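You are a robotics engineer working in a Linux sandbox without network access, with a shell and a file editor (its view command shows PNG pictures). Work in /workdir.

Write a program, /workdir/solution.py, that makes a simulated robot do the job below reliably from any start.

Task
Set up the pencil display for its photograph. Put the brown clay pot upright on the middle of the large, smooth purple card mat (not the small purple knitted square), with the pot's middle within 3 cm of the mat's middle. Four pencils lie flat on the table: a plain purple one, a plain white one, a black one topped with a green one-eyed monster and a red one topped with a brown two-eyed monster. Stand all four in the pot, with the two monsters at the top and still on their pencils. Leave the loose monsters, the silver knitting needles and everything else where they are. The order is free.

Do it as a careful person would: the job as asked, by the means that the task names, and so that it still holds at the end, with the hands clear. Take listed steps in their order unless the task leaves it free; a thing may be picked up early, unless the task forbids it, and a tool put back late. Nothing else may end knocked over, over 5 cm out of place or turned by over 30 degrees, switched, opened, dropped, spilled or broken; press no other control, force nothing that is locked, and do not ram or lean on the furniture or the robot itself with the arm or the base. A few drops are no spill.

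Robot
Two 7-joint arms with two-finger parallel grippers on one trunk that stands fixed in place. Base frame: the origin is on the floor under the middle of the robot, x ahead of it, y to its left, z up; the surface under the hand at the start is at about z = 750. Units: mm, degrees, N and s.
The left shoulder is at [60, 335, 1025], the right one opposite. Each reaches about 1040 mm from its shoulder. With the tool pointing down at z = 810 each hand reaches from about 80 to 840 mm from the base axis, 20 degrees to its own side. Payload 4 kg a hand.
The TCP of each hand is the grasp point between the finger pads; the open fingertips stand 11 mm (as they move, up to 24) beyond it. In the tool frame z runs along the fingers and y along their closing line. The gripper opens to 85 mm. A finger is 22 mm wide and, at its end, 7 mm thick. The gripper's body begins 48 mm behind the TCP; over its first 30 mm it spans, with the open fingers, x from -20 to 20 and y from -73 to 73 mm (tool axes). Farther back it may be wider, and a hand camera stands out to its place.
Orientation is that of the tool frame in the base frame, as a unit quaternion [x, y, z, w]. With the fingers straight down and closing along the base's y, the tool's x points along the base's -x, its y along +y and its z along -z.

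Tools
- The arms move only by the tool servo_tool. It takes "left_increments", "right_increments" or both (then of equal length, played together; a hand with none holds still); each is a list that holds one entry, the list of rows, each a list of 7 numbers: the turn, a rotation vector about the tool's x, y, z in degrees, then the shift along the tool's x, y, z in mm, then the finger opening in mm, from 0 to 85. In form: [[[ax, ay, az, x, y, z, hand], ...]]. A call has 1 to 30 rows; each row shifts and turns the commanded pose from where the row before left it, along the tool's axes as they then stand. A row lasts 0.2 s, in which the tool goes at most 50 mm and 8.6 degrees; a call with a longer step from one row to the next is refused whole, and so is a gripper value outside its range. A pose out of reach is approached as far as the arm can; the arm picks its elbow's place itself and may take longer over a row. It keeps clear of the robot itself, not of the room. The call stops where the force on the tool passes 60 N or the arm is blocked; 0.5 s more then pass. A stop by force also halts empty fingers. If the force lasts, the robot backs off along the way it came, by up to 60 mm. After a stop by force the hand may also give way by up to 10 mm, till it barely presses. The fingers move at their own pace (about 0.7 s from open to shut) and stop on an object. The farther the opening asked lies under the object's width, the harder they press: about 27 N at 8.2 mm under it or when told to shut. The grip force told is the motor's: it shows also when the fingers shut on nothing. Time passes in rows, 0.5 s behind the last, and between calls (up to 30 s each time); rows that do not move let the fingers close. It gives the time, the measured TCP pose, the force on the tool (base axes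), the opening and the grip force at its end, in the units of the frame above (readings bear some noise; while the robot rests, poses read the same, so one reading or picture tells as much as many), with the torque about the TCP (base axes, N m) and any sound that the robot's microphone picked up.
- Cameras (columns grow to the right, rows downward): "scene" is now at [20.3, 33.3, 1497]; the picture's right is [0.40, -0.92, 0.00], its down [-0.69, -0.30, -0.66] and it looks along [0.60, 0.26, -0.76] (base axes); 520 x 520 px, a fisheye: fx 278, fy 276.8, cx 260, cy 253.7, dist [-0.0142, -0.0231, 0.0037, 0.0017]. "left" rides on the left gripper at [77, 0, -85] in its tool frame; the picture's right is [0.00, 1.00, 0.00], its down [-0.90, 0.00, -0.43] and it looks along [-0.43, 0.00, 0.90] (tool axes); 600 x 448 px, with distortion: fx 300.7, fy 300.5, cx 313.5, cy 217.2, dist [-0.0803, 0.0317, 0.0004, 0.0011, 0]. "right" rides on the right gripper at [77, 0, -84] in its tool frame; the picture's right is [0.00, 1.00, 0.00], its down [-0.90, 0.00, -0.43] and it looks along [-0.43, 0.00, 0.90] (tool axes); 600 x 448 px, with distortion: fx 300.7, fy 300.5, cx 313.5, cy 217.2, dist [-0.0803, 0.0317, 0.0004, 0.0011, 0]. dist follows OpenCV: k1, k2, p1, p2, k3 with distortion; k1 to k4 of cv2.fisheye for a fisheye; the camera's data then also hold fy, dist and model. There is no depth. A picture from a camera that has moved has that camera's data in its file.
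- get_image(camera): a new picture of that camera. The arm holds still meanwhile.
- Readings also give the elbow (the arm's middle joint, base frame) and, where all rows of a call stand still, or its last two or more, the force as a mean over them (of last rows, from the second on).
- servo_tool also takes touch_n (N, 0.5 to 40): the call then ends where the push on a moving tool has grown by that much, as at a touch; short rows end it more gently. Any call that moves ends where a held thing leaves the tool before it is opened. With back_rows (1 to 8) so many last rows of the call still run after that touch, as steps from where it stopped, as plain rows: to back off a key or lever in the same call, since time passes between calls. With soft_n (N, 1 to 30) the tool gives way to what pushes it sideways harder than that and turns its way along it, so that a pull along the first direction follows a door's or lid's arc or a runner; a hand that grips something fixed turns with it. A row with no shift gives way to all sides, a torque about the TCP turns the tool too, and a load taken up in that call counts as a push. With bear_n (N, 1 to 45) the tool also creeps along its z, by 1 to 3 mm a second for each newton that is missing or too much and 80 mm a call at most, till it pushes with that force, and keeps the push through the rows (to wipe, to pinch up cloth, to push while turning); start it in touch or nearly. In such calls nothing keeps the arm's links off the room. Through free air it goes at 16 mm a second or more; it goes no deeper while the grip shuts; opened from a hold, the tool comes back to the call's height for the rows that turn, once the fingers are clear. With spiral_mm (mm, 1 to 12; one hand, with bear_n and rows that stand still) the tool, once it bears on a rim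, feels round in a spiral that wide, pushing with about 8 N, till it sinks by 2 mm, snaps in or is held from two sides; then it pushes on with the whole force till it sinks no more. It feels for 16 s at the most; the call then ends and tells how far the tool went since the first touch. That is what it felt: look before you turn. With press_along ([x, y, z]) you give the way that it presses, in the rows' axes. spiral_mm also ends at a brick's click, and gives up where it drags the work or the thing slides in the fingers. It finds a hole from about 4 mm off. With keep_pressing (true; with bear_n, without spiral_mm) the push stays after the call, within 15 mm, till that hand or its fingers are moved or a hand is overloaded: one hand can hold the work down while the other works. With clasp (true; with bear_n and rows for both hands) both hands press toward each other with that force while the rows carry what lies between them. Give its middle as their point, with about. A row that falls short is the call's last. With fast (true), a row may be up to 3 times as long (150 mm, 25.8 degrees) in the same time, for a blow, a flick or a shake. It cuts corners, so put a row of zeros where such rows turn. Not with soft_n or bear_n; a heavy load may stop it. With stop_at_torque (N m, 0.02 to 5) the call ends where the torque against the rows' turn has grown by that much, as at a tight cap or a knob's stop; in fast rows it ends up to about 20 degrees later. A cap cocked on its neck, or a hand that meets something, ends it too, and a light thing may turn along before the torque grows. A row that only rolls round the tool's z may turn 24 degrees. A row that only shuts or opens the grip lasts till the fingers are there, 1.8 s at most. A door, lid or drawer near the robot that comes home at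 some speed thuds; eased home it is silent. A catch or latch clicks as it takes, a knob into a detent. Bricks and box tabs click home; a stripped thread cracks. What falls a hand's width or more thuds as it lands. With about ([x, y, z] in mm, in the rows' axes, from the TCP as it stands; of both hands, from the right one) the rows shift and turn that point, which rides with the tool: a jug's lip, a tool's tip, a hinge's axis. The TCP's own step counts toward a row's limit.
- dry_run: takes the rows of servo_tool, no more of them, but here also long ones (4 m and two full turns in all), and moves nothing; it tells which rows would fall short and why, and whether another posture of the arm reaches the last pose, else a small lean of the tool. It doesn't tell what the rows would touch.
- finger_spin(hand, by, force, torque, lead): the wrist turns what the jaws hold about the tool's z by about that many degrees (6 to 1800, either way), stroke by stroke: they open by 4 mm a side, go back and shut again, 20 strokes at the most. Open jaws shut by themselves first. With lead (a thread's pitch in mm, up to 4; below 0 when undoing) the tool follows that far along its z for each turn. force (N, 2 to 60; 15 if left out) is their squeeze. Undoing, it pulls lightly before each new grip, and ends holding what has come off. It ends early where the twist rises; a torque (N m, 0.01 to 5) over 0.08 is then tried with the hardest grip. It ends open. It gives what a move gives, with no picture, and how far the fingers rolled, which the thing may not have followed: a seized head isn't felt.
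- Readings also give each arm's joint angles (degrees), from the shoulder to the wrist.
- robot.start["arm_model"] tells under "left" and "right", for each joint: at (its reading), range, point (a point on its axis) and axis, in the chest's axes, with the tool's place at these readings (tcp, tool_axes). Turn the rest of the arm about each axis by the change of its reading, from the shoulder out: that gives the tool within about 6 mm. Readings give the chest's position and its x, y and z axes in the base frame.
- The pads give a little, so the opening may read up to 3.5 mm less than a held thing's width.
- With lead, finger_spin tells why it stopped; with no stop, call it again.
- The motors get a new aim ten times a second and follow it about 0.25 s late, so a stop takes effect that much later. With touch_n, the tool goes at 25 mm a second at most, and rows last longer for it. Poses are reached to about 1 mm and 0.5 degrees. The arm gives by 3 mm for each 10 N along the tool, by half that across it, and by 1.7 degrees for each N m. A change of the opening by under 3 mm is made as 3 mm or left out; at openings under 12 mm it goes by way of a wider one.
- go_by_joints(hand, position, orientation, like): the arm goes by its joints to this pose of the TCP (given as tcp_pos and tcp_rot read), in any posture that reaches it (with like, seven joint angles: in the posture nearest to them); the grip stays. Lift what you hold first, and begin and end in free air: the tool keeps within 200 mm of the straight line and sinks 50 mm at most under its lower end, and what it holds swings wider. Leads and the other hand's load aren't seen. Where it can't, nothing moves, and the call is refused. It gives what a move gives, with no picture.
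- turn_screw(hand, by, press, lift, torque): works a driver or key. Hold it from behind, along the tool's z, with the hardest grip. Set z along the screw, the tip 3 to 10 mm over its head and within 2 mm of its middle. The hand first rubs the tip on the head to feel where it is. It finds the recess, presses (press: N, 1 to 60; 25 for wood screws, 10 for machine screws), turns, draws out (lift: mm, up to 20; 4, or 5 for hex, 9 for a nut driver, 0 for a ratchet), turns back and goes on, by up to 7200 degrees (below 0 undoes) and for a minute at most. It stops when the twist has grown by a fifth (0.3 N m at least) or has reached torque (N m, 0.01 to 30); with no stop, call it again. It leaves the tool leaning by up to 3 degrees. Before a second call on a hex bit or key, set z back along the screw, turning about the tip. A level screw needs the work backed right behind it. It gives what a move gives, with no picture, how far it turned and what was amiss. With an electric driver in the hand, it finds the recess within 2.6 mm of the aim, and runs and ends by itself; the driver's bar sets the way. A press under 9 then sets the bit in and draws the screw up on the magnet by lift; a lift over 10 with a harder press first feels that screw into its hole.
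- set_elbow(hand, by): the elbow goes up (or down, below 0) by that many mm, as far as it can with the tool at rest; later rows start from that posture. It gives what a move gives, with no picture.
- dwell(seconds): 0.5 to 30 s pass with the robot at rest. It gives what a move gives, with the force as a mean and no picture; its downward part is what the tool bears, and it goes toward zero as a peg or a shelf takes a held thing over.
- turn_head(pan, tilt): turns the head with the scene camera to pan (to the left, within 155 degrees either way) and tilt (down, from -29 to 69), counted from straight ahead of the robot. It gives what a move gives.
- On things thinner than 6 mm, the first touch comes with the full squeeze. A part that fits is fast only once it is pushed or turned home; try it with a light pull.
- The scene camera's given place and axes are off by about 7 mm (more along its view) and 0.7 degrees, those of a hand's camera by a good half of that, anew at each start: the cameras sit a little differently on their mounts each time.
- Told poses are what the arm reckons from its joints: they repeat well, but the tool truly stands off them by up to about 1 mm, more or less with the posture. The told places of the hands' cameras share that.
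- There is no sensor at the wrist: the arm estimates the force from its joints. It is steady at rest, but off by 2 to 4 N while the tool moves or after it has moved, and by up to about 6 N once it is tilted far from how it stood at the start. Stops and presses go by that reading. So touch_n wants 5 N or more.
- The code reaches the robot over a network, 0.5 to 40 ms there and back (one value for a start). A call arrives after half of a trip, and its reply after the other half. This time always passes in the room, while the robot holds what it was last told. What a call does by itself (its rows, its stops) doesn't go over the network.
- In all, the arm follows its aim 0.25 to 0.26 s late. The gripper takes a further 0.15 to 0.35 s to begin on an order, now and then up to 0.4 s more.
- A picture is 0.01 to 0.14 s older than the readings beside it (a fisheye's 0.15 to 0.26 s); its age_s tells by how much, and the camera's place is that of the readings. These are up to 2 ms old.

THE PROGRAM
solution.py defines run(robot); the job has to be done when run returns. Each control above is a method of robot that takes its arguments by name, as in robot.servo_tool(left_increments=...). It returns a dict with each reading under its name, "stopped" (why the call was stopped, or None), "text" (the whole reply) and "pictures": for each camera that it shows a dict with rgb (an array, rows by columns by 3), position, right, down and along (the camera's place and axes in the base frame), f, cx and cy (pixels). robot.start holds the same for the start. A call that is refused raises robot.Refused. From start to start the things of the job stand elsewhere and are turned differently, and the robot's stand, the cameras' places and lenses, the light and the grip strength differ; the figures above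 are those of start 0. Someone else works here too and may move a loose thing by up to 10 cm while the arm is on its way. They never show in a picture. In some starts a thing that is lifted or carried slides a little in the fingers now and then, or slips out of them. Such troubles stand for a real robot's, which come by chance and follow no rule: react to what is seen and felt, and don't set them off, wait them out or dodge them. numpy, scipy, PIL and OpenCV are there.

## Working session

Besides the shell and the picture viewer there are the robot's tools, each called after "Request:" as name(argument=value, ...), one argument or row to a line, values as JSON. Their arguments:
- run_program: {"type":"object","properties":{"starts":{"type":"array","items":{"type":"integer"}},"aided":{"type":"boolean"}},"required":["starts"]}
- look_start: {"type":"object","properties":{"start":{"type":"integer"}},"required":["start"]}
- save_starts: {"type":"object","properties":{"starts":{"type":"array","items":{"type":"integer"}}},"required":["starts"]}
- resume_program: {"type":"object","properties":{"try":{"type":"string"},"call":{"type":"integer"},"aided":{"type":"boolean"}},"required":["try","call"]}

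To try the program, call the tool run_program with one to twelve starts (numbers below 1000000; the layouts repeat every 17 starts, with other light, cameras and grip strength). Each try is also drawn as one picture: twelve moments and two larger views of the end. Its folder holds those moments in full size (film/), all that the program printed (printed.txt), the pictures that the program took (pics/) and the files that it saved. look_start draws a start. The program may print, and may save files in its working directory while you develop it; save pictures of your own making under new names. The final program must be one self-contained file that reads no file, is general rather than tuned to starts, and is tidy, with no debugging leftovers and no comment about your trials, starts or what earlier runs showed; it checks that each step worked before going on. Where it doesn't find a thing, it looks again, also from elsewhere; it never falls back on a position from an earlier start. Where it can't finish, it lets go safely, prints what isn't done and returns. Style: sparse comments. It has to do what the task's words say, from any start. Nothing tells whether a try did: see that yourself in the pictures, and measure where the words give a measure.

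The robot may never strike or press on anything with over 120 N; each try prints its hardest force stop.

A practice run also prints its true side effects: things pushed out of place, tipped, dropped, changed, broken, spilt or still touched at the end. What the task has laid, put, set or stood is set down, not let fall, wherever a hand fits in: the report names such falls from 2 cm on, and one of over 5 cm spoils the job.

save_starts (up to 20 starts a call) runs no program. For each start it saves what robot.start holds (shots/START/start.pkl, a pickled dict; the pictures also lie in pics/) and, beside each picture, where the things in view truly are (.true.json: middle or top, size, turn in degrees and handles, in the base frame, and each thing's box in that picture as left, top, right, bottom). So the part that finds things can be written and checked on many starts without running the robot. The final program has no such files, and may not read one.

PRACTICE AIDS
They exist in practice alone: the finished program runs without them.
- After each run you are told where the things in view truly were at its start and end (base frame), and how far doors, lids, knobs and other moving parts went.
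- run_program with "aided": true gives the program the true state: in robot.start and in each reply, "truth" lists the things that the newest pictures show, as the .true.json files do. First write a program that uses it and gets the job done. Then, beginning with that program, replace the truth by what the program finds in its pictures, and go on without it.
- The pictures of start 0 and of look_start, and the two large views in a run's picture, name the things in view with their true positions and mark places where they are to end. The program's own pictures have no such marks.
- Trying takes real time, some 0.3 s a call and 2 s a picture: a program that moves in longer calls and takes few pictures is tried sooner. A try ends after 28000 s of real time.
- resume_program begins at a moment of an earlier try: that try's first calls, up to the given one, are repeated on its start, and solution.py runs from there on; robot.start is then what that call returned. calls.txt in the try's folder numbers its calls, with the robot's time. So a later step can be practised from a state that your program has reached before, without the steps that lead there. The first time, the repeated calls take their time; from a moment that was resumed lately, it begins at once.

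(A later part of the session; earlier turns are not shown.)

```bash
cd /workdir; cat > lib0.py <<'E'
import numpy as np, cv2, pickle, time
from scipy.spatial.transform import Rotation as Rot
np.set_printoptions(precision=1,suppress=True,linewidth=200)
DOWN=np.array([[-1.,0,0],[0,1,0],[0,0,-1]])
def Rz(a): return Rot.from_euler('z',a,degrees=True).as_matrix()
def Ry(a): return Rot.from_euler('y',a,degrees=True).as_matrix()
def Rx(a): return Rot.from_euler('x',a,degrees=True).as_matrix()
class B:
    def __init__(s,robot):
        s.r=robot; s.last=dict(robot.start); s.grip={h:float(min(85,robot.start[h+'_grip_width'])) for h in('left','right')}; s.n=0
    def up(s,r):
        s.last.update(r); return r
    def pose(s,h):
        return np.array(s.last[h+'_tcp_pos'],float),Rot.from_quat(s.last[h+'_tcp_rot']).as_matrix()
    def move(s,h,p,R=None,g=None,mm=40,deg=8,**kw):
        p0,R0=s.pose(h); R=R0 if R is None else R; p=np.array(p,float)
        if g is not None: s.grip[h]=g
        rv=Rot.from_matrix(R0.T@R).as_rotvec(degrees=True)
        n=int(max(1,np.ceil(np.linalg.norm(p-p0)/mm),np.ceil(np.linalg.norm(rv)/deg)))
        rows=[];Rc=R0
        for i in range(n):
            rows.append([*(rv/n),*(Rc.T@(p-p0)/n),s.grip[h]])
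            Rc=Rc@Rot.from_rotvec(rv/n,degrees=True).as_matrix()
        for i in range(0,n,30):
            r=s.up(s.r.servo_tool(**{h+'_increments':[[[float(x) for x in q] for q in rows[i:i+30]]]},**kw))
            if r['stopped']: print('stopped',r['stopped']); break
        p1,R1=s.pose(h)
        print(h,'to',p,'err',p1-p,'%.1f'%np.degrees(Rot.from_matrix(R1.T@R).magnitude()),'q',s.last[h+'_joint angles'],'F',s.last[h+'_force'],'w',s.last[h+'_grip_width'],'pics',list(r.get('pictures',{})))
        return r
    def pic(s,c,name):
        r=s.r.get_image(camera=c); pic=r['pictures'][c]
        pickle.dump((pic,{k:v for k,v in s.last.items() if k not in('pictures',)},r.get('truth')),open(name+'.pkl','wb'))
        return pic
E
cat lib0.py > solution.py; cat >> solution.py <<'E'
def run(robot):
    b=B(robot)
    r=b.move('left',[450,300,1050],DOWN); print(r['text']); print([k for k in r])
    r=robot.get_image(camera='left'); print(r['text']); print([k for k in r]); print(r.get('truth'))
    r=robot.turn_head(pan=0,tilt=55); print(r['text'])
    b.move('right',[450,-300,1050],DOWN)
    b.pic('scene','s1')
    b.move('right',[520,-104,900],DOWN); b.pic('right','pot_top')
    b.move('right',[650,-104,900],DOWN@Ry(25)); b.pic('right','pot_top2')
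    b.move('right',[300,-25,900],DOWN); b.pic('right','red')
    b.move('right',[420,0,880],DOWN); b.pic('right','green')
    r=robot.dry_run(right_increments=[[[0,-45,0,-400,0,0,85]]]); print(r['text'],[k for k in r])
    r=robot.dry_run(right_increments=[[[0,0,0,-600,0,0,85]]]); print(r['text'],[k for k in r])
    b.move('right',[500,-104,950],Ry(-45)@DOWN); b.pic('right','fw')
    b.move('right',[480,-104,900],Ry(-45)@DOWN); b.pic('right','fw2')
    b.move('left',[480,150,950],Rz(-90)@Ry(-55)@DOWN); b.pic('left','side')
    b.pic('scene','s2')
E
```

```text
(no output)
```

Request:
run_program(
  starts=[0],
  aided=true,
)

```text
start 0: the program ran to its end; ended at 20 s after 22 calls; force stops 0; side effects: none; picture: runs/003_start0/film.png
truly, at the start (base frame, mm): clay pot middle [573.0, -104.0, 783.0], turned -60.0 degrees; display mat middle [836.0, 0.0, 751.0], turned -90.0 degrees; blunt pencil middle [520.0, 115.0, 754.0], turned -90.0 degrees; clay pot top [573.0, -104.0, 755.0], turned -60.0 degrees; blunt pencil middle [440.0, -140.0, 754.0], turned -90.0 degrees; pencil middle [413.0, 36.0, 761.0], turned -14.0 degrees; pencil middle [309.0, -25.0, 759.0], turned -92.0 degrees; three-eyed monster topper middle [538.0, -211.0, 771.0], turned -76.0 degrees; eyeless monster topper middle [535.0, -309.0, 766.0], turned -98.0 degrees; shaggy monster topper middle [638.0, -235.0, 773.0], turned -110.0 degrees; one-eyed monster topper middle [403.0, -26.0, 765.0], turned -14.0 degrees; row counter button middle [560.0, 235.0, 774.0], slid to -0.0 (shut 0.0, open 4.0); eyeless monster topper middle [629.0, -305.0, 766.0], turned -80.0 degrees; row counter middle [570.0, 235.0, 761.0], turned -90.0 degrees; yarn oddment middle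 [520.0, 300.0, 766.0], turned -90.0 degrees; yarn strand middle [634.0, 145.0, 751.0]
truly, at the end (base frame, mm): clay pot middle [573.0, -104.0, 783.0], turned -60.0 degrees; display mat middle [836.0, 0.0, 751.0], turned -90.0 degrees; blunt pencil middle [520.0, 115.0, 754.0], turned -90.0 degrees; clay pot top [573.0, -104.0, 755.0], turned -60.0 degrees; blunt pencil middle [440.0, -140.0, 754.0], turned -90.0 degrees; pencil middle [413.0, 36.0, 761.0], turned -14.0 degrees; pencil middle [309.0, -25.0, 759.0], turned -92.0 degrees; one-eyed monster topper middle [403.0, -26.0, 765.0], turned -14.0 degrees; three-eyed monster topper middle [538.0, -211.0, 771.0], turned -76.0 degrees; row counter middle [570.0, 235.0, 761.0], turned -90.0 degrees; yarn oddment middle [520.0, 300.0, 766.0], turned -90.0 degrees; shaggy monster topper middle [638.0, -235.0, 773.0], turned -110.0 degrees; eyeless monster topper middle [535.0, -309.0, 766.0], turned -98.0 degrees; yarn strand middle [634.0, 145.0, 751.0]; eyeless monster topper middle [629.0, -305.0, 766.0], turned -80.0 degrees; two-eyed monster topper middle [230.0, -26.0, 763.0], turned -92.0 degrees
truly, parts that move: row counter button slides from 0 (shut) to 4 (open) mm: -0 at the start, -0 to -0 on the way, -0 at the end; knitting mill crank turns from 0 (shut) to 360 (open) degrees: 0 at the start, 0 to 0 on the way, 0 at the end; needle ring turns from 0 (shut) to 360 (open) degrees: 0 at the start, 0 to 0 on the way, 0 at the end; counter reset button slides from 0 (shut) to 4 (open) mm: -0 at the start, -0 to -0 on the way, -0 at the end
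.0, 46.0, 48.0], 'yaw': -110.0, 'tilt': 92, 'foot_top_z': [748.0, 798.0]}, {'name': 'yarn oddment', 'centre': [580.0, 312.0, 766.0], 'size': [33.0, 31.0, 31.0], 'yaw': -40.0, 'tilt': 0, 'foot_top_z': [750.0, 781.0]}, {'name': 'needle ring', 'centre': [590.0, 545.0, 901.0], 'moves': 'turns', 'axis': [0.0, 0.0, -1.0], 'pivot': [590.0, 545.0, 900.0], 'now': 0.0, 'shut_open': [0.0, 360.0]}]
time: 2.9
left_tcp_pos: [449.5, 299.5, 1049.3]
left_tcp_rot: [0.0, 1.0, 0.0, 0.0]
left_force: [0.1, -0.4, -0.3]
left_ft_torque: [-0.07, -0.04, 0.15]
left_grip_width: 85.2
left_grip_force: 0.0
left_joint angles: [-22.6, 14.8, -34.7, 91.6, 8.6, 76.3, 166.7]
left_elbow: [153.9, 376.0, 1431.9]
right_tcp_pos: [505.8, -198.4, 1049.3]
right_tcp_rot: [0.0, 1.0, 0.0, 0.0]
right_force: [0.6, 1.7, 1.0]
right_ft_torque: [-0.26, 0.09, 0.03]
right_grip_width: 85.2
right_grip_force: 0.0
right_joint angles: [-13.8, 29.5, -50.7, 77.5, 22.6, 83.2, 144.3]
right_elbow: [254.8, -386.2, 1393.1]
chest position: [0.1, 0.0, 1024.7]
chest axes: [[1.0, 0.0, 0.0], [0.0, 1.0, 0.0], [0.0, 0.0, 1.0]]
head pan, tilt: [0.1, 55.0]
right to [ 450. -300. 1050.] err [-0.2  0.4 -0.2] 0.4 q [-35.8, 19.0, -54.4, 91.4, 15.7, 77.5, 159.6] F [2.1, 0.7, 0.0] w 85.2 pics []
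right to [ 520. -104.  900.] err [-0.3 -0.4 -0.7] 0.4 q [1.7, 42.9, -43.5, 84.1, 30.8, 65.8, 129.6] F [0.6, 1.3, 0.8] w 85.2 pics []
right to [ 650. -104.  900.] err [-22.8  -0.6   0.1] 4.3 q [16.2, 74.7, -38.5, 8.7, 28.9, 117.6, 155.8] F [1.0, 1.3, 1.2] w 85.2 pics []
right to [300. -25. 900.] err [-0.7 -0.1  0.3] 0.1 q [20.5, 27.7, -43.3, 109.1, 23.7, 52.5, 104.5] F [2.3, 0.3, 0.5] w 85.2 pics []
right to [420.   0. 880.] err [ 1.4  0.4 -0.8] 0.4 q [18.5, 40.6, -39.4, 90.7, 28.4, 59.4, 114.0] F [-0.7, 0.7, -0.5] w 85.2 pics []
every row is in reach ['stopped', 'text', 'every row is in reach', 'truth', 'pictures']
right hand would fall short: row 1 (row 1: joint 4 at its end (1 is at the shoulder); short by 325.0 mm and 0.0 degrees; no clear posture reaches the last pose from here) ['stopped', 'text', 'right hand would fall short', 'truth', 'pictures']
right to [ 500. -104.  950.] err [0.3 0.4 0.8] 0.5 q [42.0, 18.4, -4.2, 126.1, 90.6, 31.7, 54.4] F [1.6, 1.8, 0.0] w 85.2 pics []
right to [ 480. -104.  900.] err [-1.1  0.7 -0.3] 0.3 q [43.5, 25.0, -6.0, 131.5, 105.5, 35.6, 33.9] F [1.8, 0.8, 1.2] w 85.2 pics []
left to [480. 150. 950.] err [-4.2 21.8 15. ] 15.1 q [-18.8, 112.5, -163.8, 112.0, 86.5, 116.8, 175.4] F [-0.6, 0.2, -0.1] w 85.2 pics []
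```

```bash
cd /workdir; ls runs/003_start0 runs/003_start0/*/; cat runs/003_start0/calls.txt | cut -c1-200; head -c 2500 runs/003_start0/printed.txt
```

```text
runs/003_start0:
calls.txt
film
film.png
fw.pkl
fw2.pkl
green.pkl
pics
pot_top.pkl
pot_top2.pkl
printed.txt
red.pkl
s1.pkl
s2.pkl
side.pkl
solution.py

runs/003_start0/film/:
00_0s.png
01_0s.png
02_4s.png
03_4s.png
04_11s.png
05_11s.png
06_20s.png
07_20s.png
08_20s.png
09_20s.png
10_20s.png
11_20s.png

runs/003_start0/pics/:
000_left.json
000_left.png
000_right.json
000_right.png
000_scene.json
000_scene.png
002_left.json
002_left.png
005_scene.json
005_scene.png
007_right.json
007_right.png
009_right.json
009_right.png
012_right.json
012_right.png
014_right.json
014_right.png
018_right.json
018_right.png
020_right.json
020_right.png
023_left.json
023_left.png
024_scene.json
024_scene.png
1 1.5 s servo_tool
2 1.6 s get_image
3 2.9 s turn_head
4 4.0 s servo_tool
5 4.0 s get_image
6 6.1 s servo_tool
7 6.1 s get_image
8 8.5 s servo_tool
9 8.5 s get_image
10 11.4 s servo_tool
11 11.4 s get_image
12 12.7 s servo_tool
13 12.8 s get_image
14 12.8 s dry_run
15 12.8 s dry_run
16 14.7 s servo_tool
17 14.8 s get_image
18 15.7 s servo_tool
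19 15.7 s get_image
20 19.5 s servo_tool
21 19.6 s get_image
22 19.6 s get_image
left to [ 450.  300. 1050.] err [-0.6  0.1 -0.3] 0.2 q [-22.9, 14.8, -34.7, 91.6, 8.4, 76.2, 167.1] F [-0.2, -1.2, -0.7] w 85.2 pics []
time: 1.5
left_tcp_pos: [449.4, 300.1, 1049.7]
left_tcp_rot: [0.0, 1.0, -0.002, 0.0]
left_force: [-0.2, -1.2, -0.7]
left_ft_torque: [0.03, -0.16, 0.07]
left_grip_width: 85.2
left_grip_force: 0.1
left_joint angles: [-22.9, 14.8, -34.7, 91.6, 8.4, 76.2, 167.1]
left_elbow: [153.0, 376.0, 1433.0]
right_tcp_pos: [505.8, -198.6, 1049.3]
right_tcp_rot: [0.0, 1.0, 0.0, 0.0]
right_force: [0.9, 1.7, 1.1]
right_ft_torque: [-0.24, 0.13, 0.03]
right_grip_width: 85.2
right_grip_force: 0.0
right_joint angles: [-13.8, 29.5, -50.7, 77.6, 22.6, 83.2, 144.3]
right_elbow: [254.8, -386.2, 1393.1]
left joints allow a turn about the tool's z of: [10.0, -360.0]
chest position: [0.1, 0.0, 1024.7]
chest axes: [[1.0, 0.0, 0.0], [0.0, 1.0, 0.0], [0.0, 0.0, 1.0]]
head pan, tilt: [23.6, 49.0]
['stopped', 'text', 'time', 'left_tcp_pos', 'left_tcp_rot', 'left_force', 'left_ft_torque', 'left_grip_width', 'left_grip_force', 'left_joint angles', 'left_elbow', 'right_tcp_pos', 'right_tcp_rot', 'right_force', 'right_ft_torque', 'right_grip_width', 'right_grip_force', 'right_joint angles', 'right_elbow', "left joints allow a turn about the tool's z of", 'chest position', 'chest axes', 'head pan, tilt', 'truth', 'pictures']
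taken
['stopped', 'text', 'taken', 'truth', 'pictures']
[{'name': 'clay pot', 'centre': [573.0, -104.0, 783.0], 'size': [66.0, 66.0, 66.0], 'yaw': -60.0, 'tilt': 0, 'foot_top_z': [750.0, 816.0]}, {'name': 'display mat', 'centre': [836.0, 0.0, 751.0], 'size': [290.0, 160.0, 1.0], 'yaw': -90.0, 'tilt': 0, 'foot_top_z': [750.0, 751.0]}, {'name': 'blunt pencil', 'centre': [520.0, 115.0, 754.0], 'size': [7.0, 8.0, 150.0], 'yaw': -90.0, 'tilt': 90, 'foot_top_z': [750.0, 757.0]}, {'name': 'clay pot', 'top': [573.0, -104.0, 755.0], 'size': [34.0, 34.0], 'yaw': -60.0}, {'name': 'blunt pencil', 'centre': [440.0, -140.0, 754.0], 'size': [7.0, 8.0, 160.0], 'yaw': -90.0, 'tilt': 90, 'foot_top_z': [750.0, 757.0]}, {'name': 'pencil', 'centre': [413.0, 36.0, 761.0], 'size': [7.0, 8.0, 135.0], 'yaw': -14.0, 'tilt': 82, 'foot_top_z': [746.0, 776.0]}, {'name': 'pencil', 'centre': [309.0, -25.0, 759.0], 'size': [8.0, 7.0, 157.0], 'yaw': -92.0, 'tilt': 84, 'foot_top_z': [748.0, 771.0]}, {'name': 'knitting mill crank', 'centre': [590.0, 431.0, 918.0], 'handles': [[590.0, 419.0, 934.0]], 'moves': 'turns', 'axis': [0.0, 1.0, 0.0], 'pivot': [590.0, 453.0, 892.0], 'n
```

View /workdir/runs/003_start0/film.png

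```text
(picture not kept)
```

```bash
cd /workdir/runs/003_start0/pics; python3 -c "
from PIL import Image
im=Image.new('RGB',(1800,896))
for i,n in enumerate(['007_right','009_right','012_right','014_right','020_right','023_left']):
    im.paste(Image.open(n+'.png'),(600*(i%3),448*(i//3)))
im.save('/tmp/h.png')
Image.open('024_scene.png').crop((60,130,460,400)).resize((1200,810),Image.LANCZOS).save('/tmp/s.png')
"
```

```text
(no output)
```

View /tmp/h.png

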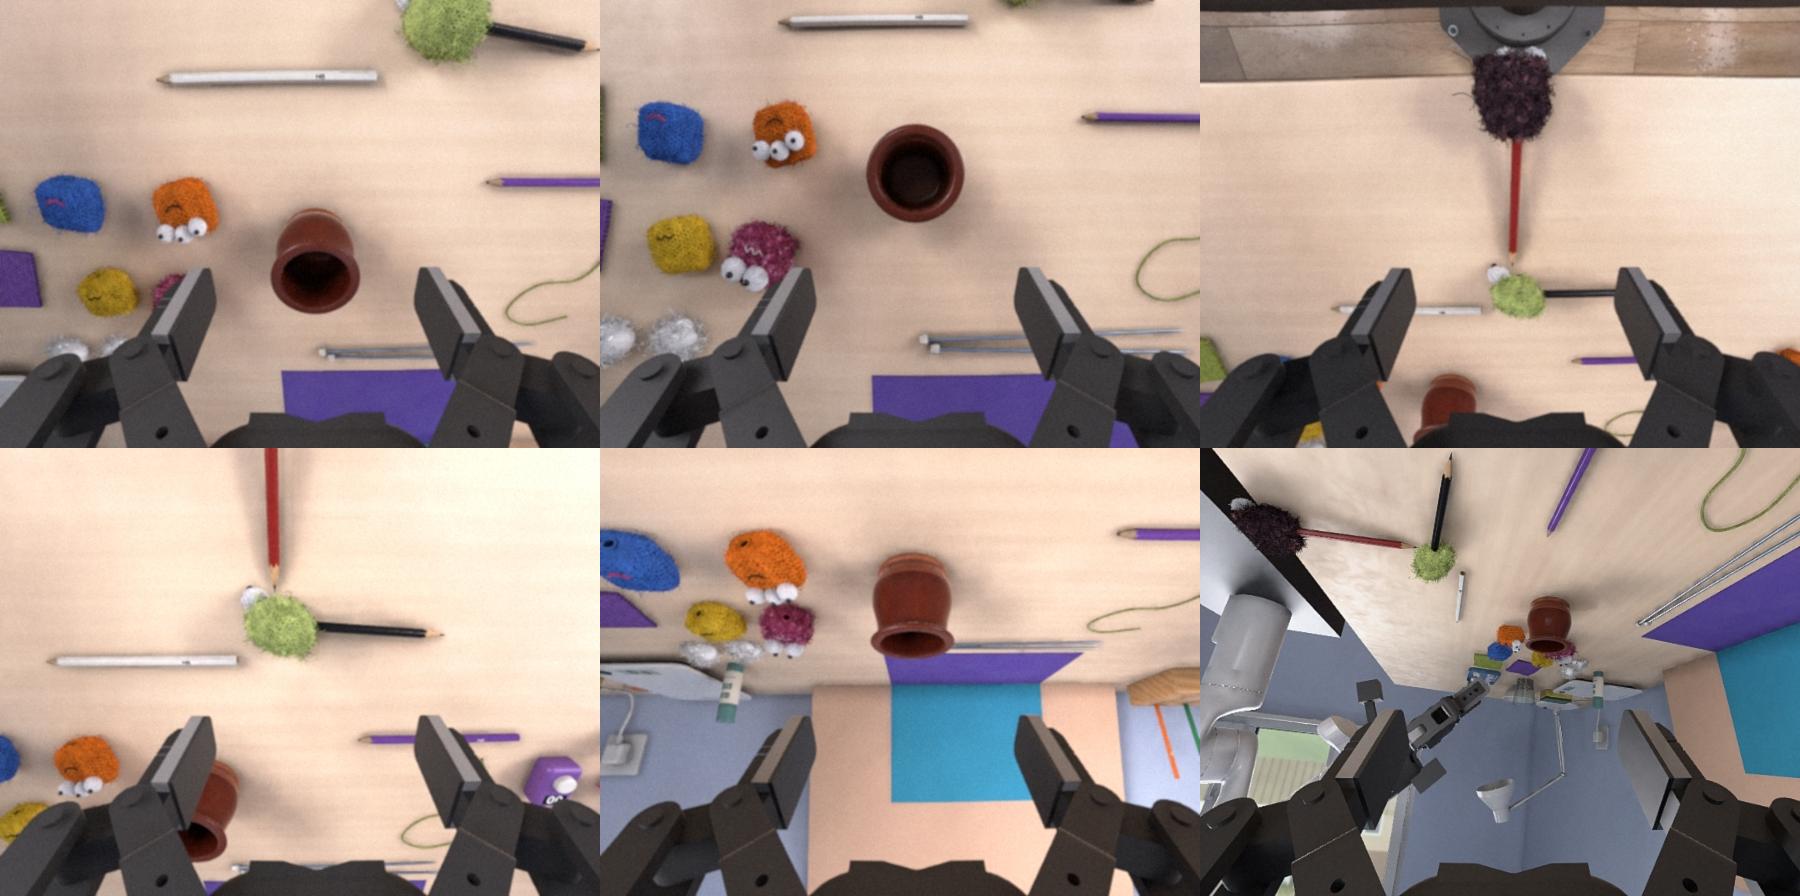

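```bash
cd /workdir; cat > viz.py <<'E'
import numpy as np, cv2, pickle, json
from PIL import Image
def load(path):
    d=json.load(open(path+'.json'))
    d={k:(np.array(v,float) if isinstance(v,list) else v) for k,v in d.items()}
    d['rgb']=np.array(Image.open(path+'.png').convert('RGB')); return d
def proj(pic,P):
    P=np.asarray(P,float); d=P-pic['position']
    x,y,z=d@pic['right'],d@pic['down'],d@pic['along']; k=pic['dist']
    if pic['model']=='fisheye':
        r=np.hypot(x,y)+1e-9; t=np.arctan2(r,z); t2=t*t
        s=t*(1+t2*(k[0]+t2*(k[1]+t2*(k[2]+t2*k[3]))))/r; a,b=x*s,y*s
    else:
        x,y=x/z,y/z; r2=x*x+y*y; s=1+r2*(k[0]+r2*(k[1]+r2*k[4]))
        a=x*s+2*k[2]*x*y+k[3]*(r2+2*x*x); b=y*s+k[2]*(r2+2*y*y)+2*k[3]*x*y
    return np.stack([pic['f']*a+pic['cx'],pic['fy']*b+pic['cy']],-1)
def crop(pic,c,w,S,gamma=1):
    x0,y0=int(c[0]-w),int(c[1]-w)
    im=np.array(Image.fromarray(pic['rgb']).crop((x0,y0,x0+2*w,y0+2*w)).resize((2*w*S,2*w*S),Image.BICUBIC))
    im=(255*(im/255.)**gamma).astype(np.uint8)
    return im,lambda uv:((uv-[x0,y0]+.5)*S-.5)
E
python3 -c "
from viz import *
out=[]
for n in ['009_right','007_right','020_right']:
    p=load('runs/003_start0/pics/'+n)
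    im,T=crop(p,proj(p,[573,-104,790]),70,4,0.55)
    a=np.linspace(0,2*np.pi,60)
    for r,z,c in [(33,814,(0,255,0)),(23,808,(0,255,255)),(17,755,(255,255,0)),(26,750,(0,0,255))]:
        P=np.c_[573+r*np.cos(a),-104+r*np.sin(a),z+0*a]
        for q in T(proj(p,P)): cv2.circle(im,tuple(int(round(v)) for v in q),1,c,-1)
    out.append(im)
p=load('runs/003_start0/pics/023_left'); im,_=crop(p,(220,270),70,4,0.6)
p=load('runs/003_start0/pics/024_scene'); im2,_=crop(p,(130,235),70,4,1); im3,_=crop(p,(330,255),70,4,1)
Image.fromarray(np.vstack([np.hstack(out),np.hstack([im,im2,im3])])).save('/tmp/a.png')
"
```

```text
(no output)
```

View /tmp/a.png

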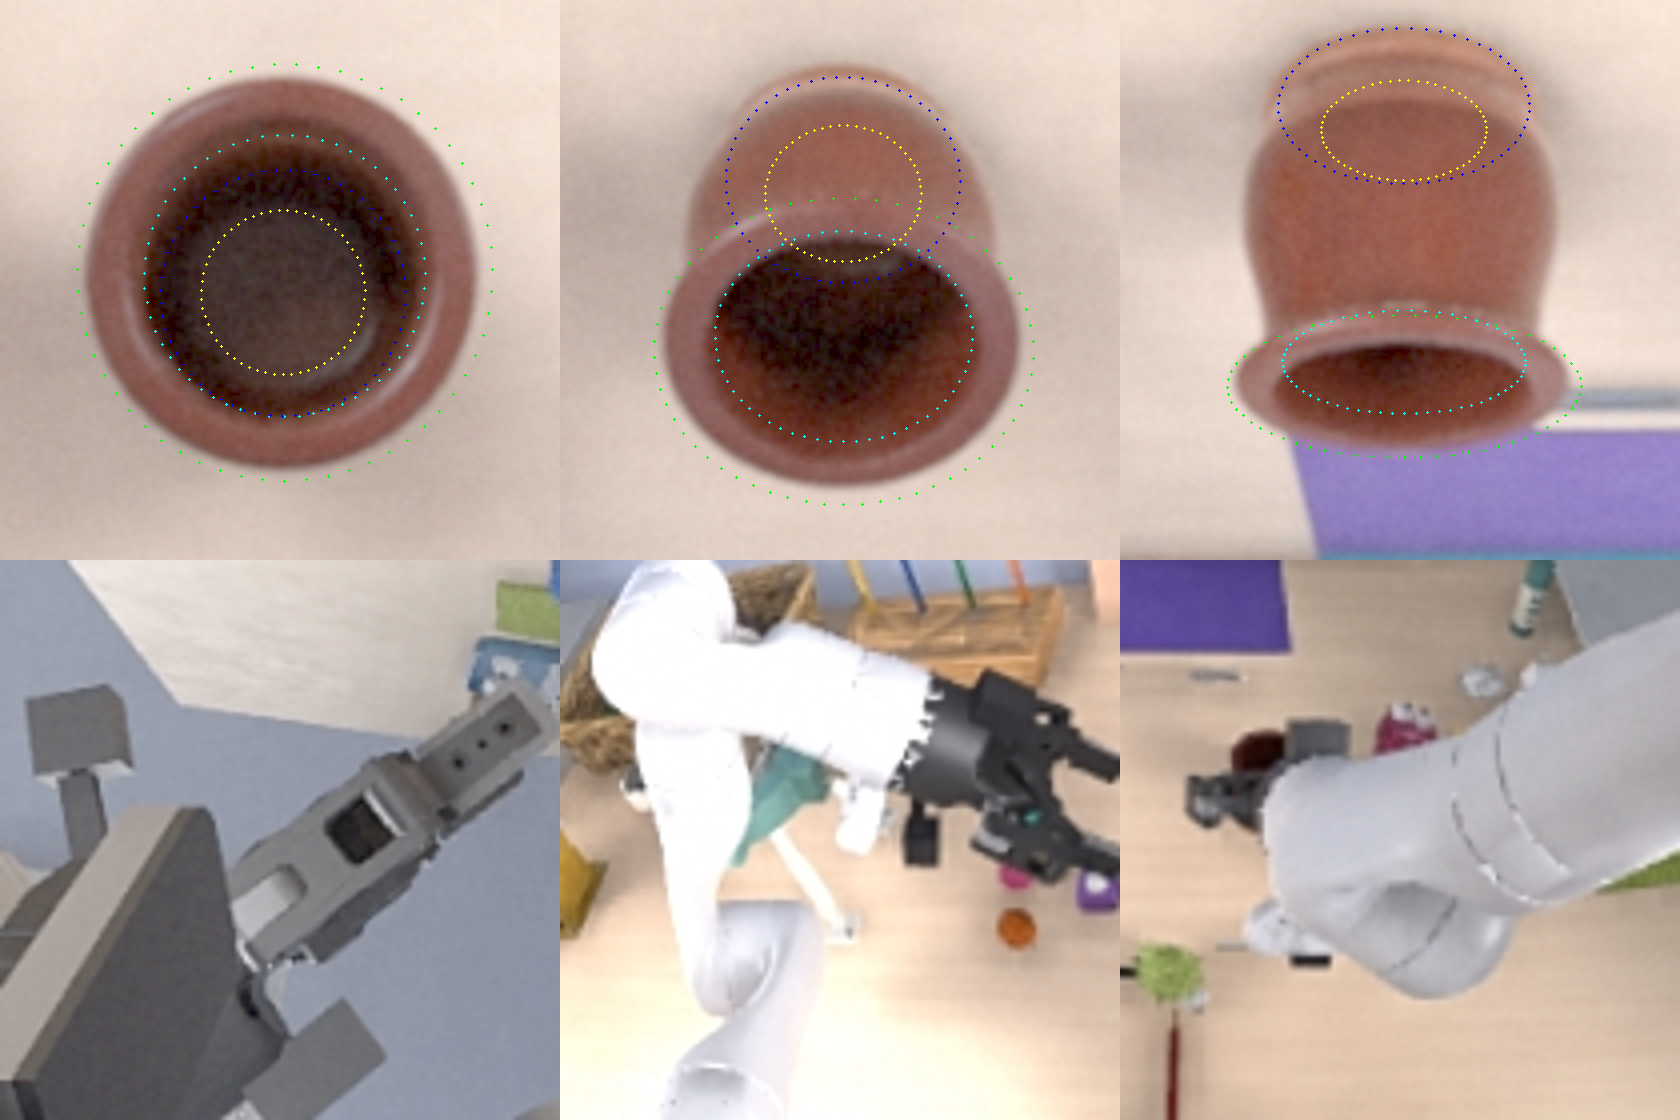

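```bash
cd /workdir; cat > kin0.py <<'E'
def skew(a): return np.array([[0,-a[2],a[1]],[a[2],0,-a[0]],[-a[1],a[0],0]])
class Kin:
    def __init__(s,start,h):
        m=start['arm_model'][h]; C=np.array(start['chest axes']).T; c=np.array(start['chest position'])
        s.at=np.radians(m['at']); s.lo,s.hi=np.radians(m['range']).T
        s.pt=np.array(m['point'])@C.T+c; s.ax=np.array(m['axis'])@C.T; s.ax/=np.linalg.norm(s.ax,axis=1)[:,None]
        s.K=np.array([skew(a) for a in s.ax]); s.K2=s.K@s.K
        s.tcp=C@m['tcp']+c; s.R=C@np.array(m['tool_axes']).T
    def fk(s,q):
        q=np.atleast_2d(q); n=len(q); R=np.tile(np.eye(3),(n,1,1)); t=np.zeros((n,3)); P=[];A=[]
        d=q-s.at
        for j in range(7):
            P.append(R@s.pt[j]+t); A.append(R@s.ax[j])
            Rj=np.eye(3)+np.sin(d[:,j])[:,None,None]*s.K[j]+(1-np.cos(d[:,j]))[:,None,None]*s.K2[j]
            R=R@Rj; t=P[-1]-R@s.pt[j]
        return R@s.tcp+t,R@s.R,np.stack(P,1),np.stack(A,1)
    def ik(s,p,R,q,it=40):
        q=np.atleast_2d(q).copy()
        for i in range(it):
            pp,RR,P,A=s.fk(q)
            e=np.c_[(p-pp)/300,Rot.from_matrix(R@RR.transpose(0,2,1)).as_rotvec()]
            J=np.concatenate([np.cross(A,pp[:,None]-P)/300,A],2).transpose(0,2,1)
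            dq=(J.transpose(0,2,1)@np.linalg.solve(J@J.transpose(0,2,1)+1e-3*np.eye(6),e[...,None]))[...,0]
            dq/=np.maximum(1,np.abs(dq).max(1)/0.4)[:,None]
            q=np.clip(q+dq,s.lo,s.hi)
        return q,np.linalg.norm(e,axis=1)<3e-3,P
    def best(s,p,R,q0=None,n=200,show=0):
        rng=np.random.default_rng(0)
        seeds=s.at+rng.uniform(-1,1,(n,7))*[.8,.4,.8,.5,3,2,3]; seeds[:,4:]=rng.uniform(s.lo[4:],s.hi[4:],(n,3))*.9
        q,ok,P=s.ik(np.array(p,float),R,seeds)
        m=np.degrees(np.minimum(q-s.lo,s.hi-q)).min(1)
        cost=np.maximum(0,25-m)*2+np.degrees(np.abs(q[:,2]-np.radians(-35)))*.3+(0 if q0 is None else np.degrees(np.abs(q-q0)).max(1)*.1)+np.maximum(0,1150-P[:,3,2])*.3+1e4*~ok
        o=np.argsort(cost)
        for i in o[:show]: print('   ',np.degrees(q[i]),'m%.0f c%.0f'%(m[i],cost[i]),P[i,3])
        return q[o[0]],cost[o[0]]
def goj(b,K,h,p,R):
    q,c=K[h].best(p,R,np.radians(b.last[h+'_joint angles'])); t=b.last['time']
    try:
        r=b.up(b.r.go_by_joints(hand=h,position=[float(x) for x in p],orientation=Rot.from_matrix(R).as_quat().tolist(),like=np.degrees(q).tolist()))
    except b.r.Refused as e:
        print('refused',e,np.degrees(q)); return
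    p1,R1=b.pose(h)
    print(h,'goj',np.array(p),'err',p1-p,'%.1f'%np.degrees(Rot.from_matrix(R1.T@R).magnitude()),'want',np.degrees(q),'got',b.last[h+'_joint angles'],'c%.0f dt%.1f'%(c,b.last['time']-t),r['stopped'], 'fkerr',K[h].fk(np.radians(b.last[h+'_joint angles']))[0][0]-p1)
    return r
def tool(psi,theta,roll=0):
    return Rz(psi)@Ry(-theta)@DOWN@Rz(roll)
E
cat lib0.py kin0.py > /tmp/t.py; cat >> /tmp/t.py <<'E'
st=pickle.load(open('shots/0/start.pkl','rb'))
K={h:Kin(st,h) for h in('left','right')}
for h in K:
    print(h,K[h].fk(np.zeros(7))[2][0],K[h].fk(np.zeros(7))[3][0],K[h].fk(np.zeros(7))[1][0])
for nm,h,p,R in [('ins','right',[886,0,850],tool(25,70)),('ins180','right',[886,0,850],tool(25,70,180)),('ins','left',[886,0,850],tool(-25,70)),('ins180','left',[886,0,850],tool(-25,70,180)),
  ('white','right',[440,-120,772],tool(90,0)),('white','right',[440,-120,772],tool(-90,0)),('red','right',[290,-25,775],tool(180,0)),('red','left',[290,-25,775],tool(180,0)),
  ('pot','right',[886,0,790],tool(25,40)),('pot','right',[540,-100,790],tool(25,40)),('side','left',[500,50,1000],tool(-90,70)),('side','left',[500,50,1000],tool(-90,70,180))]:
    print(nm,h); t=time.time(); K[h].best(p,R,show=2)
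print(time.time()-t)
E
python3 /tmp/t.py
```

```text
left [[  60.1  330.   896.3]
 [  60.1  335.4 1024.7]
 [  60.1  341.7 1235.1]
 [  60.2  335.3 1445.5]
 [  60.2  329.  1653.9]
 [  60.1  328.9 1759.8]
 [  60.1  328.6 1927.2]] [[ 0.  0. -1.]
 [-0.  1.  0.]
 [ 0. -0.  1.]
 [ 0.  1. -0.]
 [-0.  0.  1.]
 [ 0.  1. -0.]
 [-0.  0.  1.]] [[-1. -0. -0.]
 [ 0. -1.  0.]
 [-0.  0.  1.]]
right [[  60.1 -330.   896.3]
 [  60.1 -335.4 1024.7]
 [  60.1 -341.8 1235.1]
 [  60.2 -335.4 1445.5]
 [  60.2 -329.  1653.9]
 [  60.1 -328.9 1759.8]
 [  60.2 -328.7 1927.3]] [[ 0.  0.  1.]
 [-0.  1.  0.]
 [-0.  0. -1.]
 [ 0.  1.  0.]
 [-0. -0. -1.]
 [ 0.  1.  0.]
 [-0.  0. -1.]] [[-1. -0.  0.]
 [ 0. -1. -0.]
 [ 0. -0.  1.]]
ins right
    [   5.    72.3  -32.5   69.7   -6.   -27.4 -142.8] m32 c1 [ 458.8 -301.9 1156.2]
    [   5.    72.3  -32.5   69.7   -6.   -27.4 -142.8] m32 c1 [ 458.8 -301.9 1156.2]
ins180 right
    [  3.9  73.  -35.   69.7  -7.2 -27.6  40.7] m53 c0 [ 460.9 -309.  1151.2]
    [  4.   73.  -35.   69.7  -7.2 -27.6  40.6] m53 c0 [ 460.9 -308.9 1151.3]
ins left
    [   3.8   73.1  -35.3   69.7   -7.3  -27.6 -138.9] m36 c0 [ 461.1  309.9 1150.5]
    [   4.5   72.6  -33.6   69.7   -6.5  -27.5 -141.2] m34 c0 [ 459.8  305.1 1153.9]
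ins180 left
    [  3.9  73.  -35.   69.7  -7.2 -27.6  40.7] m53 c0 [ 460.9  309.  1151.1]
    [  3.9  73.  -35.   69.7  -7.2 -27.6  40.7] m53 c0 [ 460.9  309.1 1151. ]
white right
    [   6.9   45.1  -33.3  107.7 -141.6  -38.8   26.6] m33 c1 [ 354.5 -301.  1324. ]
    [   3.8   46.9  -38.5  107.6 -136.4  -41.3   22.2] m37 c1 [ 364.5 -316.7 1315. ]
white right
    [  5.9  45.7 -34.9 107.6  40.   39.6  25.3] m37 c0 [ 357.7 -306.1 1321.3]
    [  5.4  45.9 -35.7 107.6  40.8  39.9  24.6] m37 c0 [ 359.2 -308.5 1319.9]
red right
    [  28.5   41.5  -35.1  117.7 -137.3  -34.1   86.4] m27 c0 [ 305.6 -204.2 1342.4]
    [ 28.6  41.4 -34.8 117.6  42.4  34.  -93.2] m27 c0 [ 305.1 -203.8 1342.7]
red left
    [ 32.8  44.9 -36.2 109.7  41.3  39.2 -94.5] m35 c0 [ 310.9  175.9 1325.4]
    [ 34.5  44.  -33.4 109.8  38.5  37.9 -92. ] m35 c0 [ 302.2  171.1 1330. ]
pot right
    [  13.2   75.2  -27.4   39.7 -143.2  -29.8  -12.3] m32 c7 [ 456.7 -243.  1135. ]
    [  13.6   74.9  -25.7   39.8 -145.5  -29.5  -11.3] m29 c7 [ 455.7 -240.2 1136.6]
pot right
    [   0.8   48.9  -35.   127.7  -32.6  -38.6 -136.6] m17 c15 [ 374.8 -332.3 1304.1]
    [  0.4  49.1 -35.7 127.6 146.7  38.8  44.3] m17 c15 [ 375.9 -334.5 1302.8]
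side left
    [-25.1  43.4 -36.  105.7 -62.3  54.5 -45.8] m39 c0 [ 316.5  457.3 1333.1]
    [-22.   41.8 -31.  105.9 -65.   57.6 -44. ] m39 c1 [ 315.6  440.1 1340.4]
side left
    [-24.9  43.3 -35.8 105.6 117.7 -54.7 -45.9] m39 c0 [ 316.5  456.3 1333.5]
    [-24.9  43.3 -35.8 105.6 117.7 -54.6 -45.9] m39 c0 [ 316.5  456.5 1333.4]
0.04568839073181152
```

```bash
cd /workdir; cat lib0.py kin0.py > solution.py; cat >> solution.py <<'E'
def run(robot):
    b=B(robot); K={h:Kin(robot.start,h) for h in('left','right')}
    goj(b,K,'left',[500,250,1050],DOWN)
    goj(b,K,'right',[600,-100,1000],tool(0,80))
    goj(b,K,'left',[520,100,1000],tool(-90,65,0)); b.pic('left','a')
    b.move('right',b.pose('right')[0],g=10); b.move('right',b.pose('right')[0],g=10); b.pic('left','b')
    goj(b,K,'right',[600,-100,1000],tool(0,80,90)); b.pic('left','c')
    goj(b,K,'right',[600,-100,1000],tool(0,80,-90)); b.pic('left','d')
    b.pic('right','e')
    b.move('right',b.pose('right')[0],g=30); b.move('right',b.pose('right')[0],g=30); b.pic('left','f')
    goj(b,K,'left',[500,250,1050],DOWN)
    goj(b,K,'right',[420,-200,900],tool(90,0))
    b.move('right',[380,-200,800])
    r=b.move('right',[380,-200,765],mm=5,touch_n=6); print(r['text'])
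    r=b.move('right',b.pose('right')[0]+[0,0,1]); 
    r=b.move('right',b.pose('right')[0]+[0,0,1]); 
    r=b.move('right',b.pose('right')[0]+[0,0,1]); 
    r=b.move('right',b.pose('right')[0]+[0,0,1]); 
    r=b.move('right',b.pose('right')[0]+[0,0,1]); 
    r=b.move('right',b.pose('right')[0]+[0,0,1]); 
    b.pic('right','g')
    b.move('right',[380,-200,900])
E
```

```text
(no output)
```

Request:
run_program(
  starts=[0],
)

```text
start 0: the program ran to its end; ended at 65 s after 27 calls; force stops 0; side effects: none; picture: runs/004_start0/film.png
truly, at the start (base frame, mm): clay pot middle [573.0, -104.0, 783.0], turned -60.0 degrees; display mat middle [836.0, 0.0, 751.0], turned -90.0 degrees; blunt pencil middle [520.0, 115.0, 754.0], turned -90.0 degrees; clay pot top [573.0, -104.0, 755.0], turned -60.0 degrees; blunt pencil middle [440.0, -140.0, 754.0], turned -90.0 degrees; pencil middle [413.0, 36.0, 761.0], turned -14.0 degrees; pencil middle [309.0, -25.0, 759.0], turned -92.0 degrees; three-eyed monster topper middle [538.0, -211.0, 771.0], turned -76.0 degrees; eyeless monster topper middle [535.0, -309.0, 766.0], turned -98.0 degrees; shaggy monster topper middle [638.0, -235.0, 773.0], turned -110.0 degrees; one-eyed monster topper middle [403.0, -26.0, 765.0], turned -14.0 degrees; row counter button middle [560.0, 235.0, 774.0], slid to -0.0 (shut 0.0, open 4.0); eyeless monster topper middle [629.0, -305.0, 766.0], turned -80.0 degrees; row counter middle [570.0, 235.0, 761.0], turned -90.0 degrees; yarn oddment middle [520.0, 300.0, 766.0], turned -90.0 degrees; yarn strand middle [634.0, 145.0, 751.0]
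truly, at the end (base frame, mm): clay pot middle [573.0, -104.0, 783.0], turned -60.0 degrees; display mat middle [836.0, 0.0, 751.0], turned -90.0 degrees; blunt pencil middle [520.0, 115.0, 754.0], turned -90.0 degrees; clay pot top [573.0, -104.0, 755.0], turned -60.0 degrees; blunt pencil middle [440.0, -140.0, 754.0], turned -90.0 degrees; pencil middle [413.0, 36.0, 761.0], turned -14.0 degrees; pencil middle [309.0, -25.0, 759.0], turned -92.0 degrees; three-eyed monster topper middle [538.0, -211.0, 771.0], turned -76.0 degrees; one-eyed monster topper middle [403.0, -26.0, 765.0], turned -14.0 degrees; eyeless monster topper middle [535.0, -309.0, 766.0], turned -98.0 degrees; knitting mill crank middle [590.0, 431.0, 918.0], turned to 0.0 degrees (shut 0.0, open 360.0); two-eyed monster topper middle [230.0, -26.0, 763.0], turned -92.0 degrees; yarn oddment middle [520.0, 300.0, 766.0], turned -90.0 degrees; shaggy monster topper middle [638.0, -235.0, 773.0], turned -110.0 degrees; row counter middle [570.0, 235.0, 761.0], turned -90.0 degrees; yarn oddment middle [580.0, 312.0, 766.0], turned -40.0 degrees
truly, parts that move: row counter button slides from 0 (shut) to 4 (open) mm: -0 at the start, -0 to -0 on the way, -0 at the end; knitting mill crank turns from 0 (shut) to 360 (open) degrees: 0 at the start, 0 to 0 on the way, 0 at the end
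] 0.1 want [  -5.3   24.6  -33.7  110.2   17.4   50.3 -127.3] got [-4.3, 24.2, -32.0, 110.2, 16.4, 50.0, -126.2] c25 dt12.9 None fkerr [ 0.3 -0.4  0.2]
right to [ 380. -200.  800.] err [-0.9 -0.2 -0.3] 0.2 q [4.2, 32.0, -23.8, 123.9, 26.1, 28.9, -137.9] F [0.9, 1.1, 0.5] w 30.0 pics []
stopped stopped in row 7 (right hand): the force on the tool changed by as much as was asked; the commanded pose now lies on the row's line, as far along as the tool got
right to [ 380. -200.  765.] err [-0.4 -0.1  8.5] 0.0 q [6.7, 35.6, -20.7, 124.9, 29.9, 24.2, -141.4] F [1.1, 1.6, 3.2] w 30.0 pics []
time: 59.8
left_tcp_pos: [499.8, 250.2, 1049.8]
left_tcp_rot: [0.001, 1.0, -0.001, 0.002]
left_force: [-0.2, 1.5, 0.0]
left_ft_torque: [-0.36, -0.07, 0.1]
left_grip_width: 85.2
left_grip_force: 0.2
left_joint angles: [-22.6, 27.2, -52.3, 81.2, 21.5, 81.6, 150.6]
left_elbow: [230.1, 408.8, 1400.9]
right_tcp_pos: [379.6, -200.1, 773.5]
right_tcp_rot: [0.707, -0.707, -0.001, 0.0]
right_force: [1.1, 1.6, 3.2]
right_ft_torque: [-0.21, 0.14, 0.16]
right_grip_width: 30.0
right_grip_force: 0.4
right_joint angles: [6.7, 35.6, -20.7, 124.9, 29.9, 24.2, -141.4]
right_elbow: [302.0, -307.2, 1367.8]
right joints allow a turn about the tool's z of: [130.0, -360.0]
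chest position: [0.1, 0.0, 1024.7]
chest axes: [[1.0, 0.0, 0.0], [0.0, 1.0, 0.0], [0.0, 0.0, 1.0]]
head pan, tilt: [23.6, 49.0]
stopped in row 7 (right hand): the force on the tool changed by as much as was asked; the commanded pose now lies on the row's line, as far along as the tool got
right to [ 379.6 -200.1  774.5] err [-0.1  0.1  0. ] 0.0 q [6.6, 35.4, -20.8, 124.9, 29.8, 24.3, -141.4] F [0.3, 1.2, 0.7] w 30.0 pics []
right to [ 379.5 -200.   775.5] err [0.1 0.3 0.3] 0.2 q [6.5, 35.3, -21.0, 124.8, 29.7, 24.5, -141.2] F [1.1, 0.3, 0.5] w 30.0 pics []
right to [ 379.6 -199.7  776.8] err [0.  0.1 0. ] 0.0 q [6.4, 35.1, -21.1, 124.8, 29.5, 24.7, -141.1] F [1.4, 0.8, 0.5] w 30.0 pics []
right to [ 379.6 -199.6  777.8] err [ 0.2 -0.2  0.3] 0.2 q [6.3, 35.0, -21.3, 124.7, 29.4, 25.0, -140.9] F [0.7, 1.0, 0.4] w 30.0 pics []
right to [ 379.8 -199.8  779.1] err [-0.4  0.  -0.7] 0.0 q [6.2, 35.0, -21.4, 124.7, 29.3, 25.1, -140.9] F [-0.2, 1.3, 0.4] w 30.0 pics []
right to [ 379.4 -199.8  779.4] err [ 0.5 -0.2 -0.6] 0.0 q [6.1, 34.9, -21.4, 124.7, 29.2, 25.2, -140.8] F [0.6, 1.4, 0.1] w 30.0 pics []
right to [ 380. -200.  900.] err [-1.1 -0.3  0.5] 0.2 q [-3.7, 19.6, -32.4, 117.0, 14.2, 47.1, -127.0] F [0.9, 1.2, 0.1] w 30.0 pics []
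```

```bash
cd /workdir/runs/004_start0; head -12 printed.txt; python3 -c "
import sys; sys.path.insert(0,'/workdir')
from viz import *
from scipy.spatial.transform import Rotation as Rot
out=[]
for n in 'abcf':
    p,l,_=pickle.load(open(n+'.pkl','rb'))
    t=np.array(l['right_tcp_pos']);R=Rot.from_quat(l['right_tcp_rot']).as_matrix()
    im,T=crop(p,proj(p,t+R@[0,0,-80]),200,2,0.7)
    ax=0 if n in 'ab' else 1
    for u in range(-100,101,20):
        for z in range(-240,41,20):
            v=np.zeros(3); v[ax]=u; v[2]=z
            q=T(proj(p,t+R@v)); cv2.circle(im,tuple(int(round(x)) for x in q),3 if (u%100==0 and z%100==0) else 1,(255,0,0) if u>0 else (0,255,0) if u==0 else (0,0,255),-1)
    out.append(im)
Image.fromarray(np.vstack([np.hstack(out[:2]),np.hstack(out[2:])])).save('/tmp/a.png')
"
```

```text
left goj [ 500  250 1050] err [ 0.1  0.1 -0.2] 0.1 want [-22.5  27.5 -52.5  80.9  21.7  82.1 150.3] got [-22.4, 27.4, -52.1, 80.9, 21.5, 82.0, 150.5] c9 dt2.0 None fkerr [ 0.2  0.2 -0. ]
right goj [ 600 -100 1000] err [-0.6  0.2  0. ] 0.2 want [ 19.7  43.3 -34.1 128.2 133.9  86.8  25.6] got [21.0, 42.6, -32.3, 128.2, 133.5, 85.7, 24.8] c28 dt6.9 None fkerr [ 0.2 -0.1  0.1]
left goj [ 520  100 1000] err [ 0.1  0.4 -0.1] 0.3 want [-27.6  41.6 -33.2 100.1 126.6 -59.4 126.4] got [-28.1, 41.9, -33.9, 100.2, 126.8, -59.0, 126.5] c15 dt7.9 None fkerr [-0.  -0.2 -0.1]
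right to [ 599.5 -100.  1000.1] err [0. 0. 0.] 0.0 q [21.0, 42.6, -32.3, 128.2, 133.5, 85.6, 24.9] F [2.4, -0.8, -0.5] w 10.0 pics []
right to [ 599.5 -100.  1000.1] err [0. 0. 0.] 0.0 q [21.0, 42.6, -32.3, 128.2, 133.5, 85.6, 24.9] F [2.4, -0.8, -0.5] w 10.0 pics []
right goj [ 600 -100 1000] err [-0.1  0.1  0. ] 0.3 want [ 18.9  43.8 -35.4 128.1 134.   87.6 -63.7] got [19.1, 43.8, -35.2, 128.1, 133.9, 87.5, -63.6] c25 dt5.2 None fkerr [-0.2  0.4 -0.6]
right goj [ 600 -100 1000] err [-0.4  0.  -0.3] 0.1 want [ 19.9  43.3 -33.9 128.2 133.8  86.7 115.5] got [20.2, 43.2, -33.4, 128.2, 133.7, 86.6, 115.4] c35 dt9.8 None fkerr [ 0.3 -0.8 -0.5]
right to [ 599.6 -100.   999.7] err [ 0.   0.  -0.1] 0.0 q [20.2, 43.2, -33.5, 128.2, 133.7, 86.6, 115.3] F [0.6, 1.3, -0.5] w 30.0 pics []
right to [ 599.6 -100.   999.6] err [0. 0. 0.] 0.0 q [20.2, 43.2, -33.5, 128.2, 133.7, 86.6, 115.3] F [0.6, 1.4, -0.7] w 30.0 pics []
left goj [ 500  250 1050] err [-0.2  0.1 -0.2] 0.3 want [-22.5  27.5 -52.5  80.9  21.7  82.1 150.3] got [-22.6, 27.2, -52.3, 81.3, 21.5, 81.6, 150.6] c20 dt7.8 None fkerr [-0.2 -0.4 -0.3]
right goj [ 420 -200  900] err [ 0.7 -0.1 -0.1] 0.1 want [  -5.3   24.6  -33.7  110.2   17.4   50.3 -127.3] got [-4.3, 24.2, -32.0, 110.2, 16.4, 50.0, -126.2] c25 dt12.9 None fkerr [ 0.3 -0.4  0.2]
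right to [ 380. -200.  800.] err [-0.9 -0.2 -0.3] 0.2 q [4.2, 32.0, -23.8, 123.9, 26.1, 28.9, -137.9] F [0.9, 1.1, 0.5] w 30.0 pics []
```

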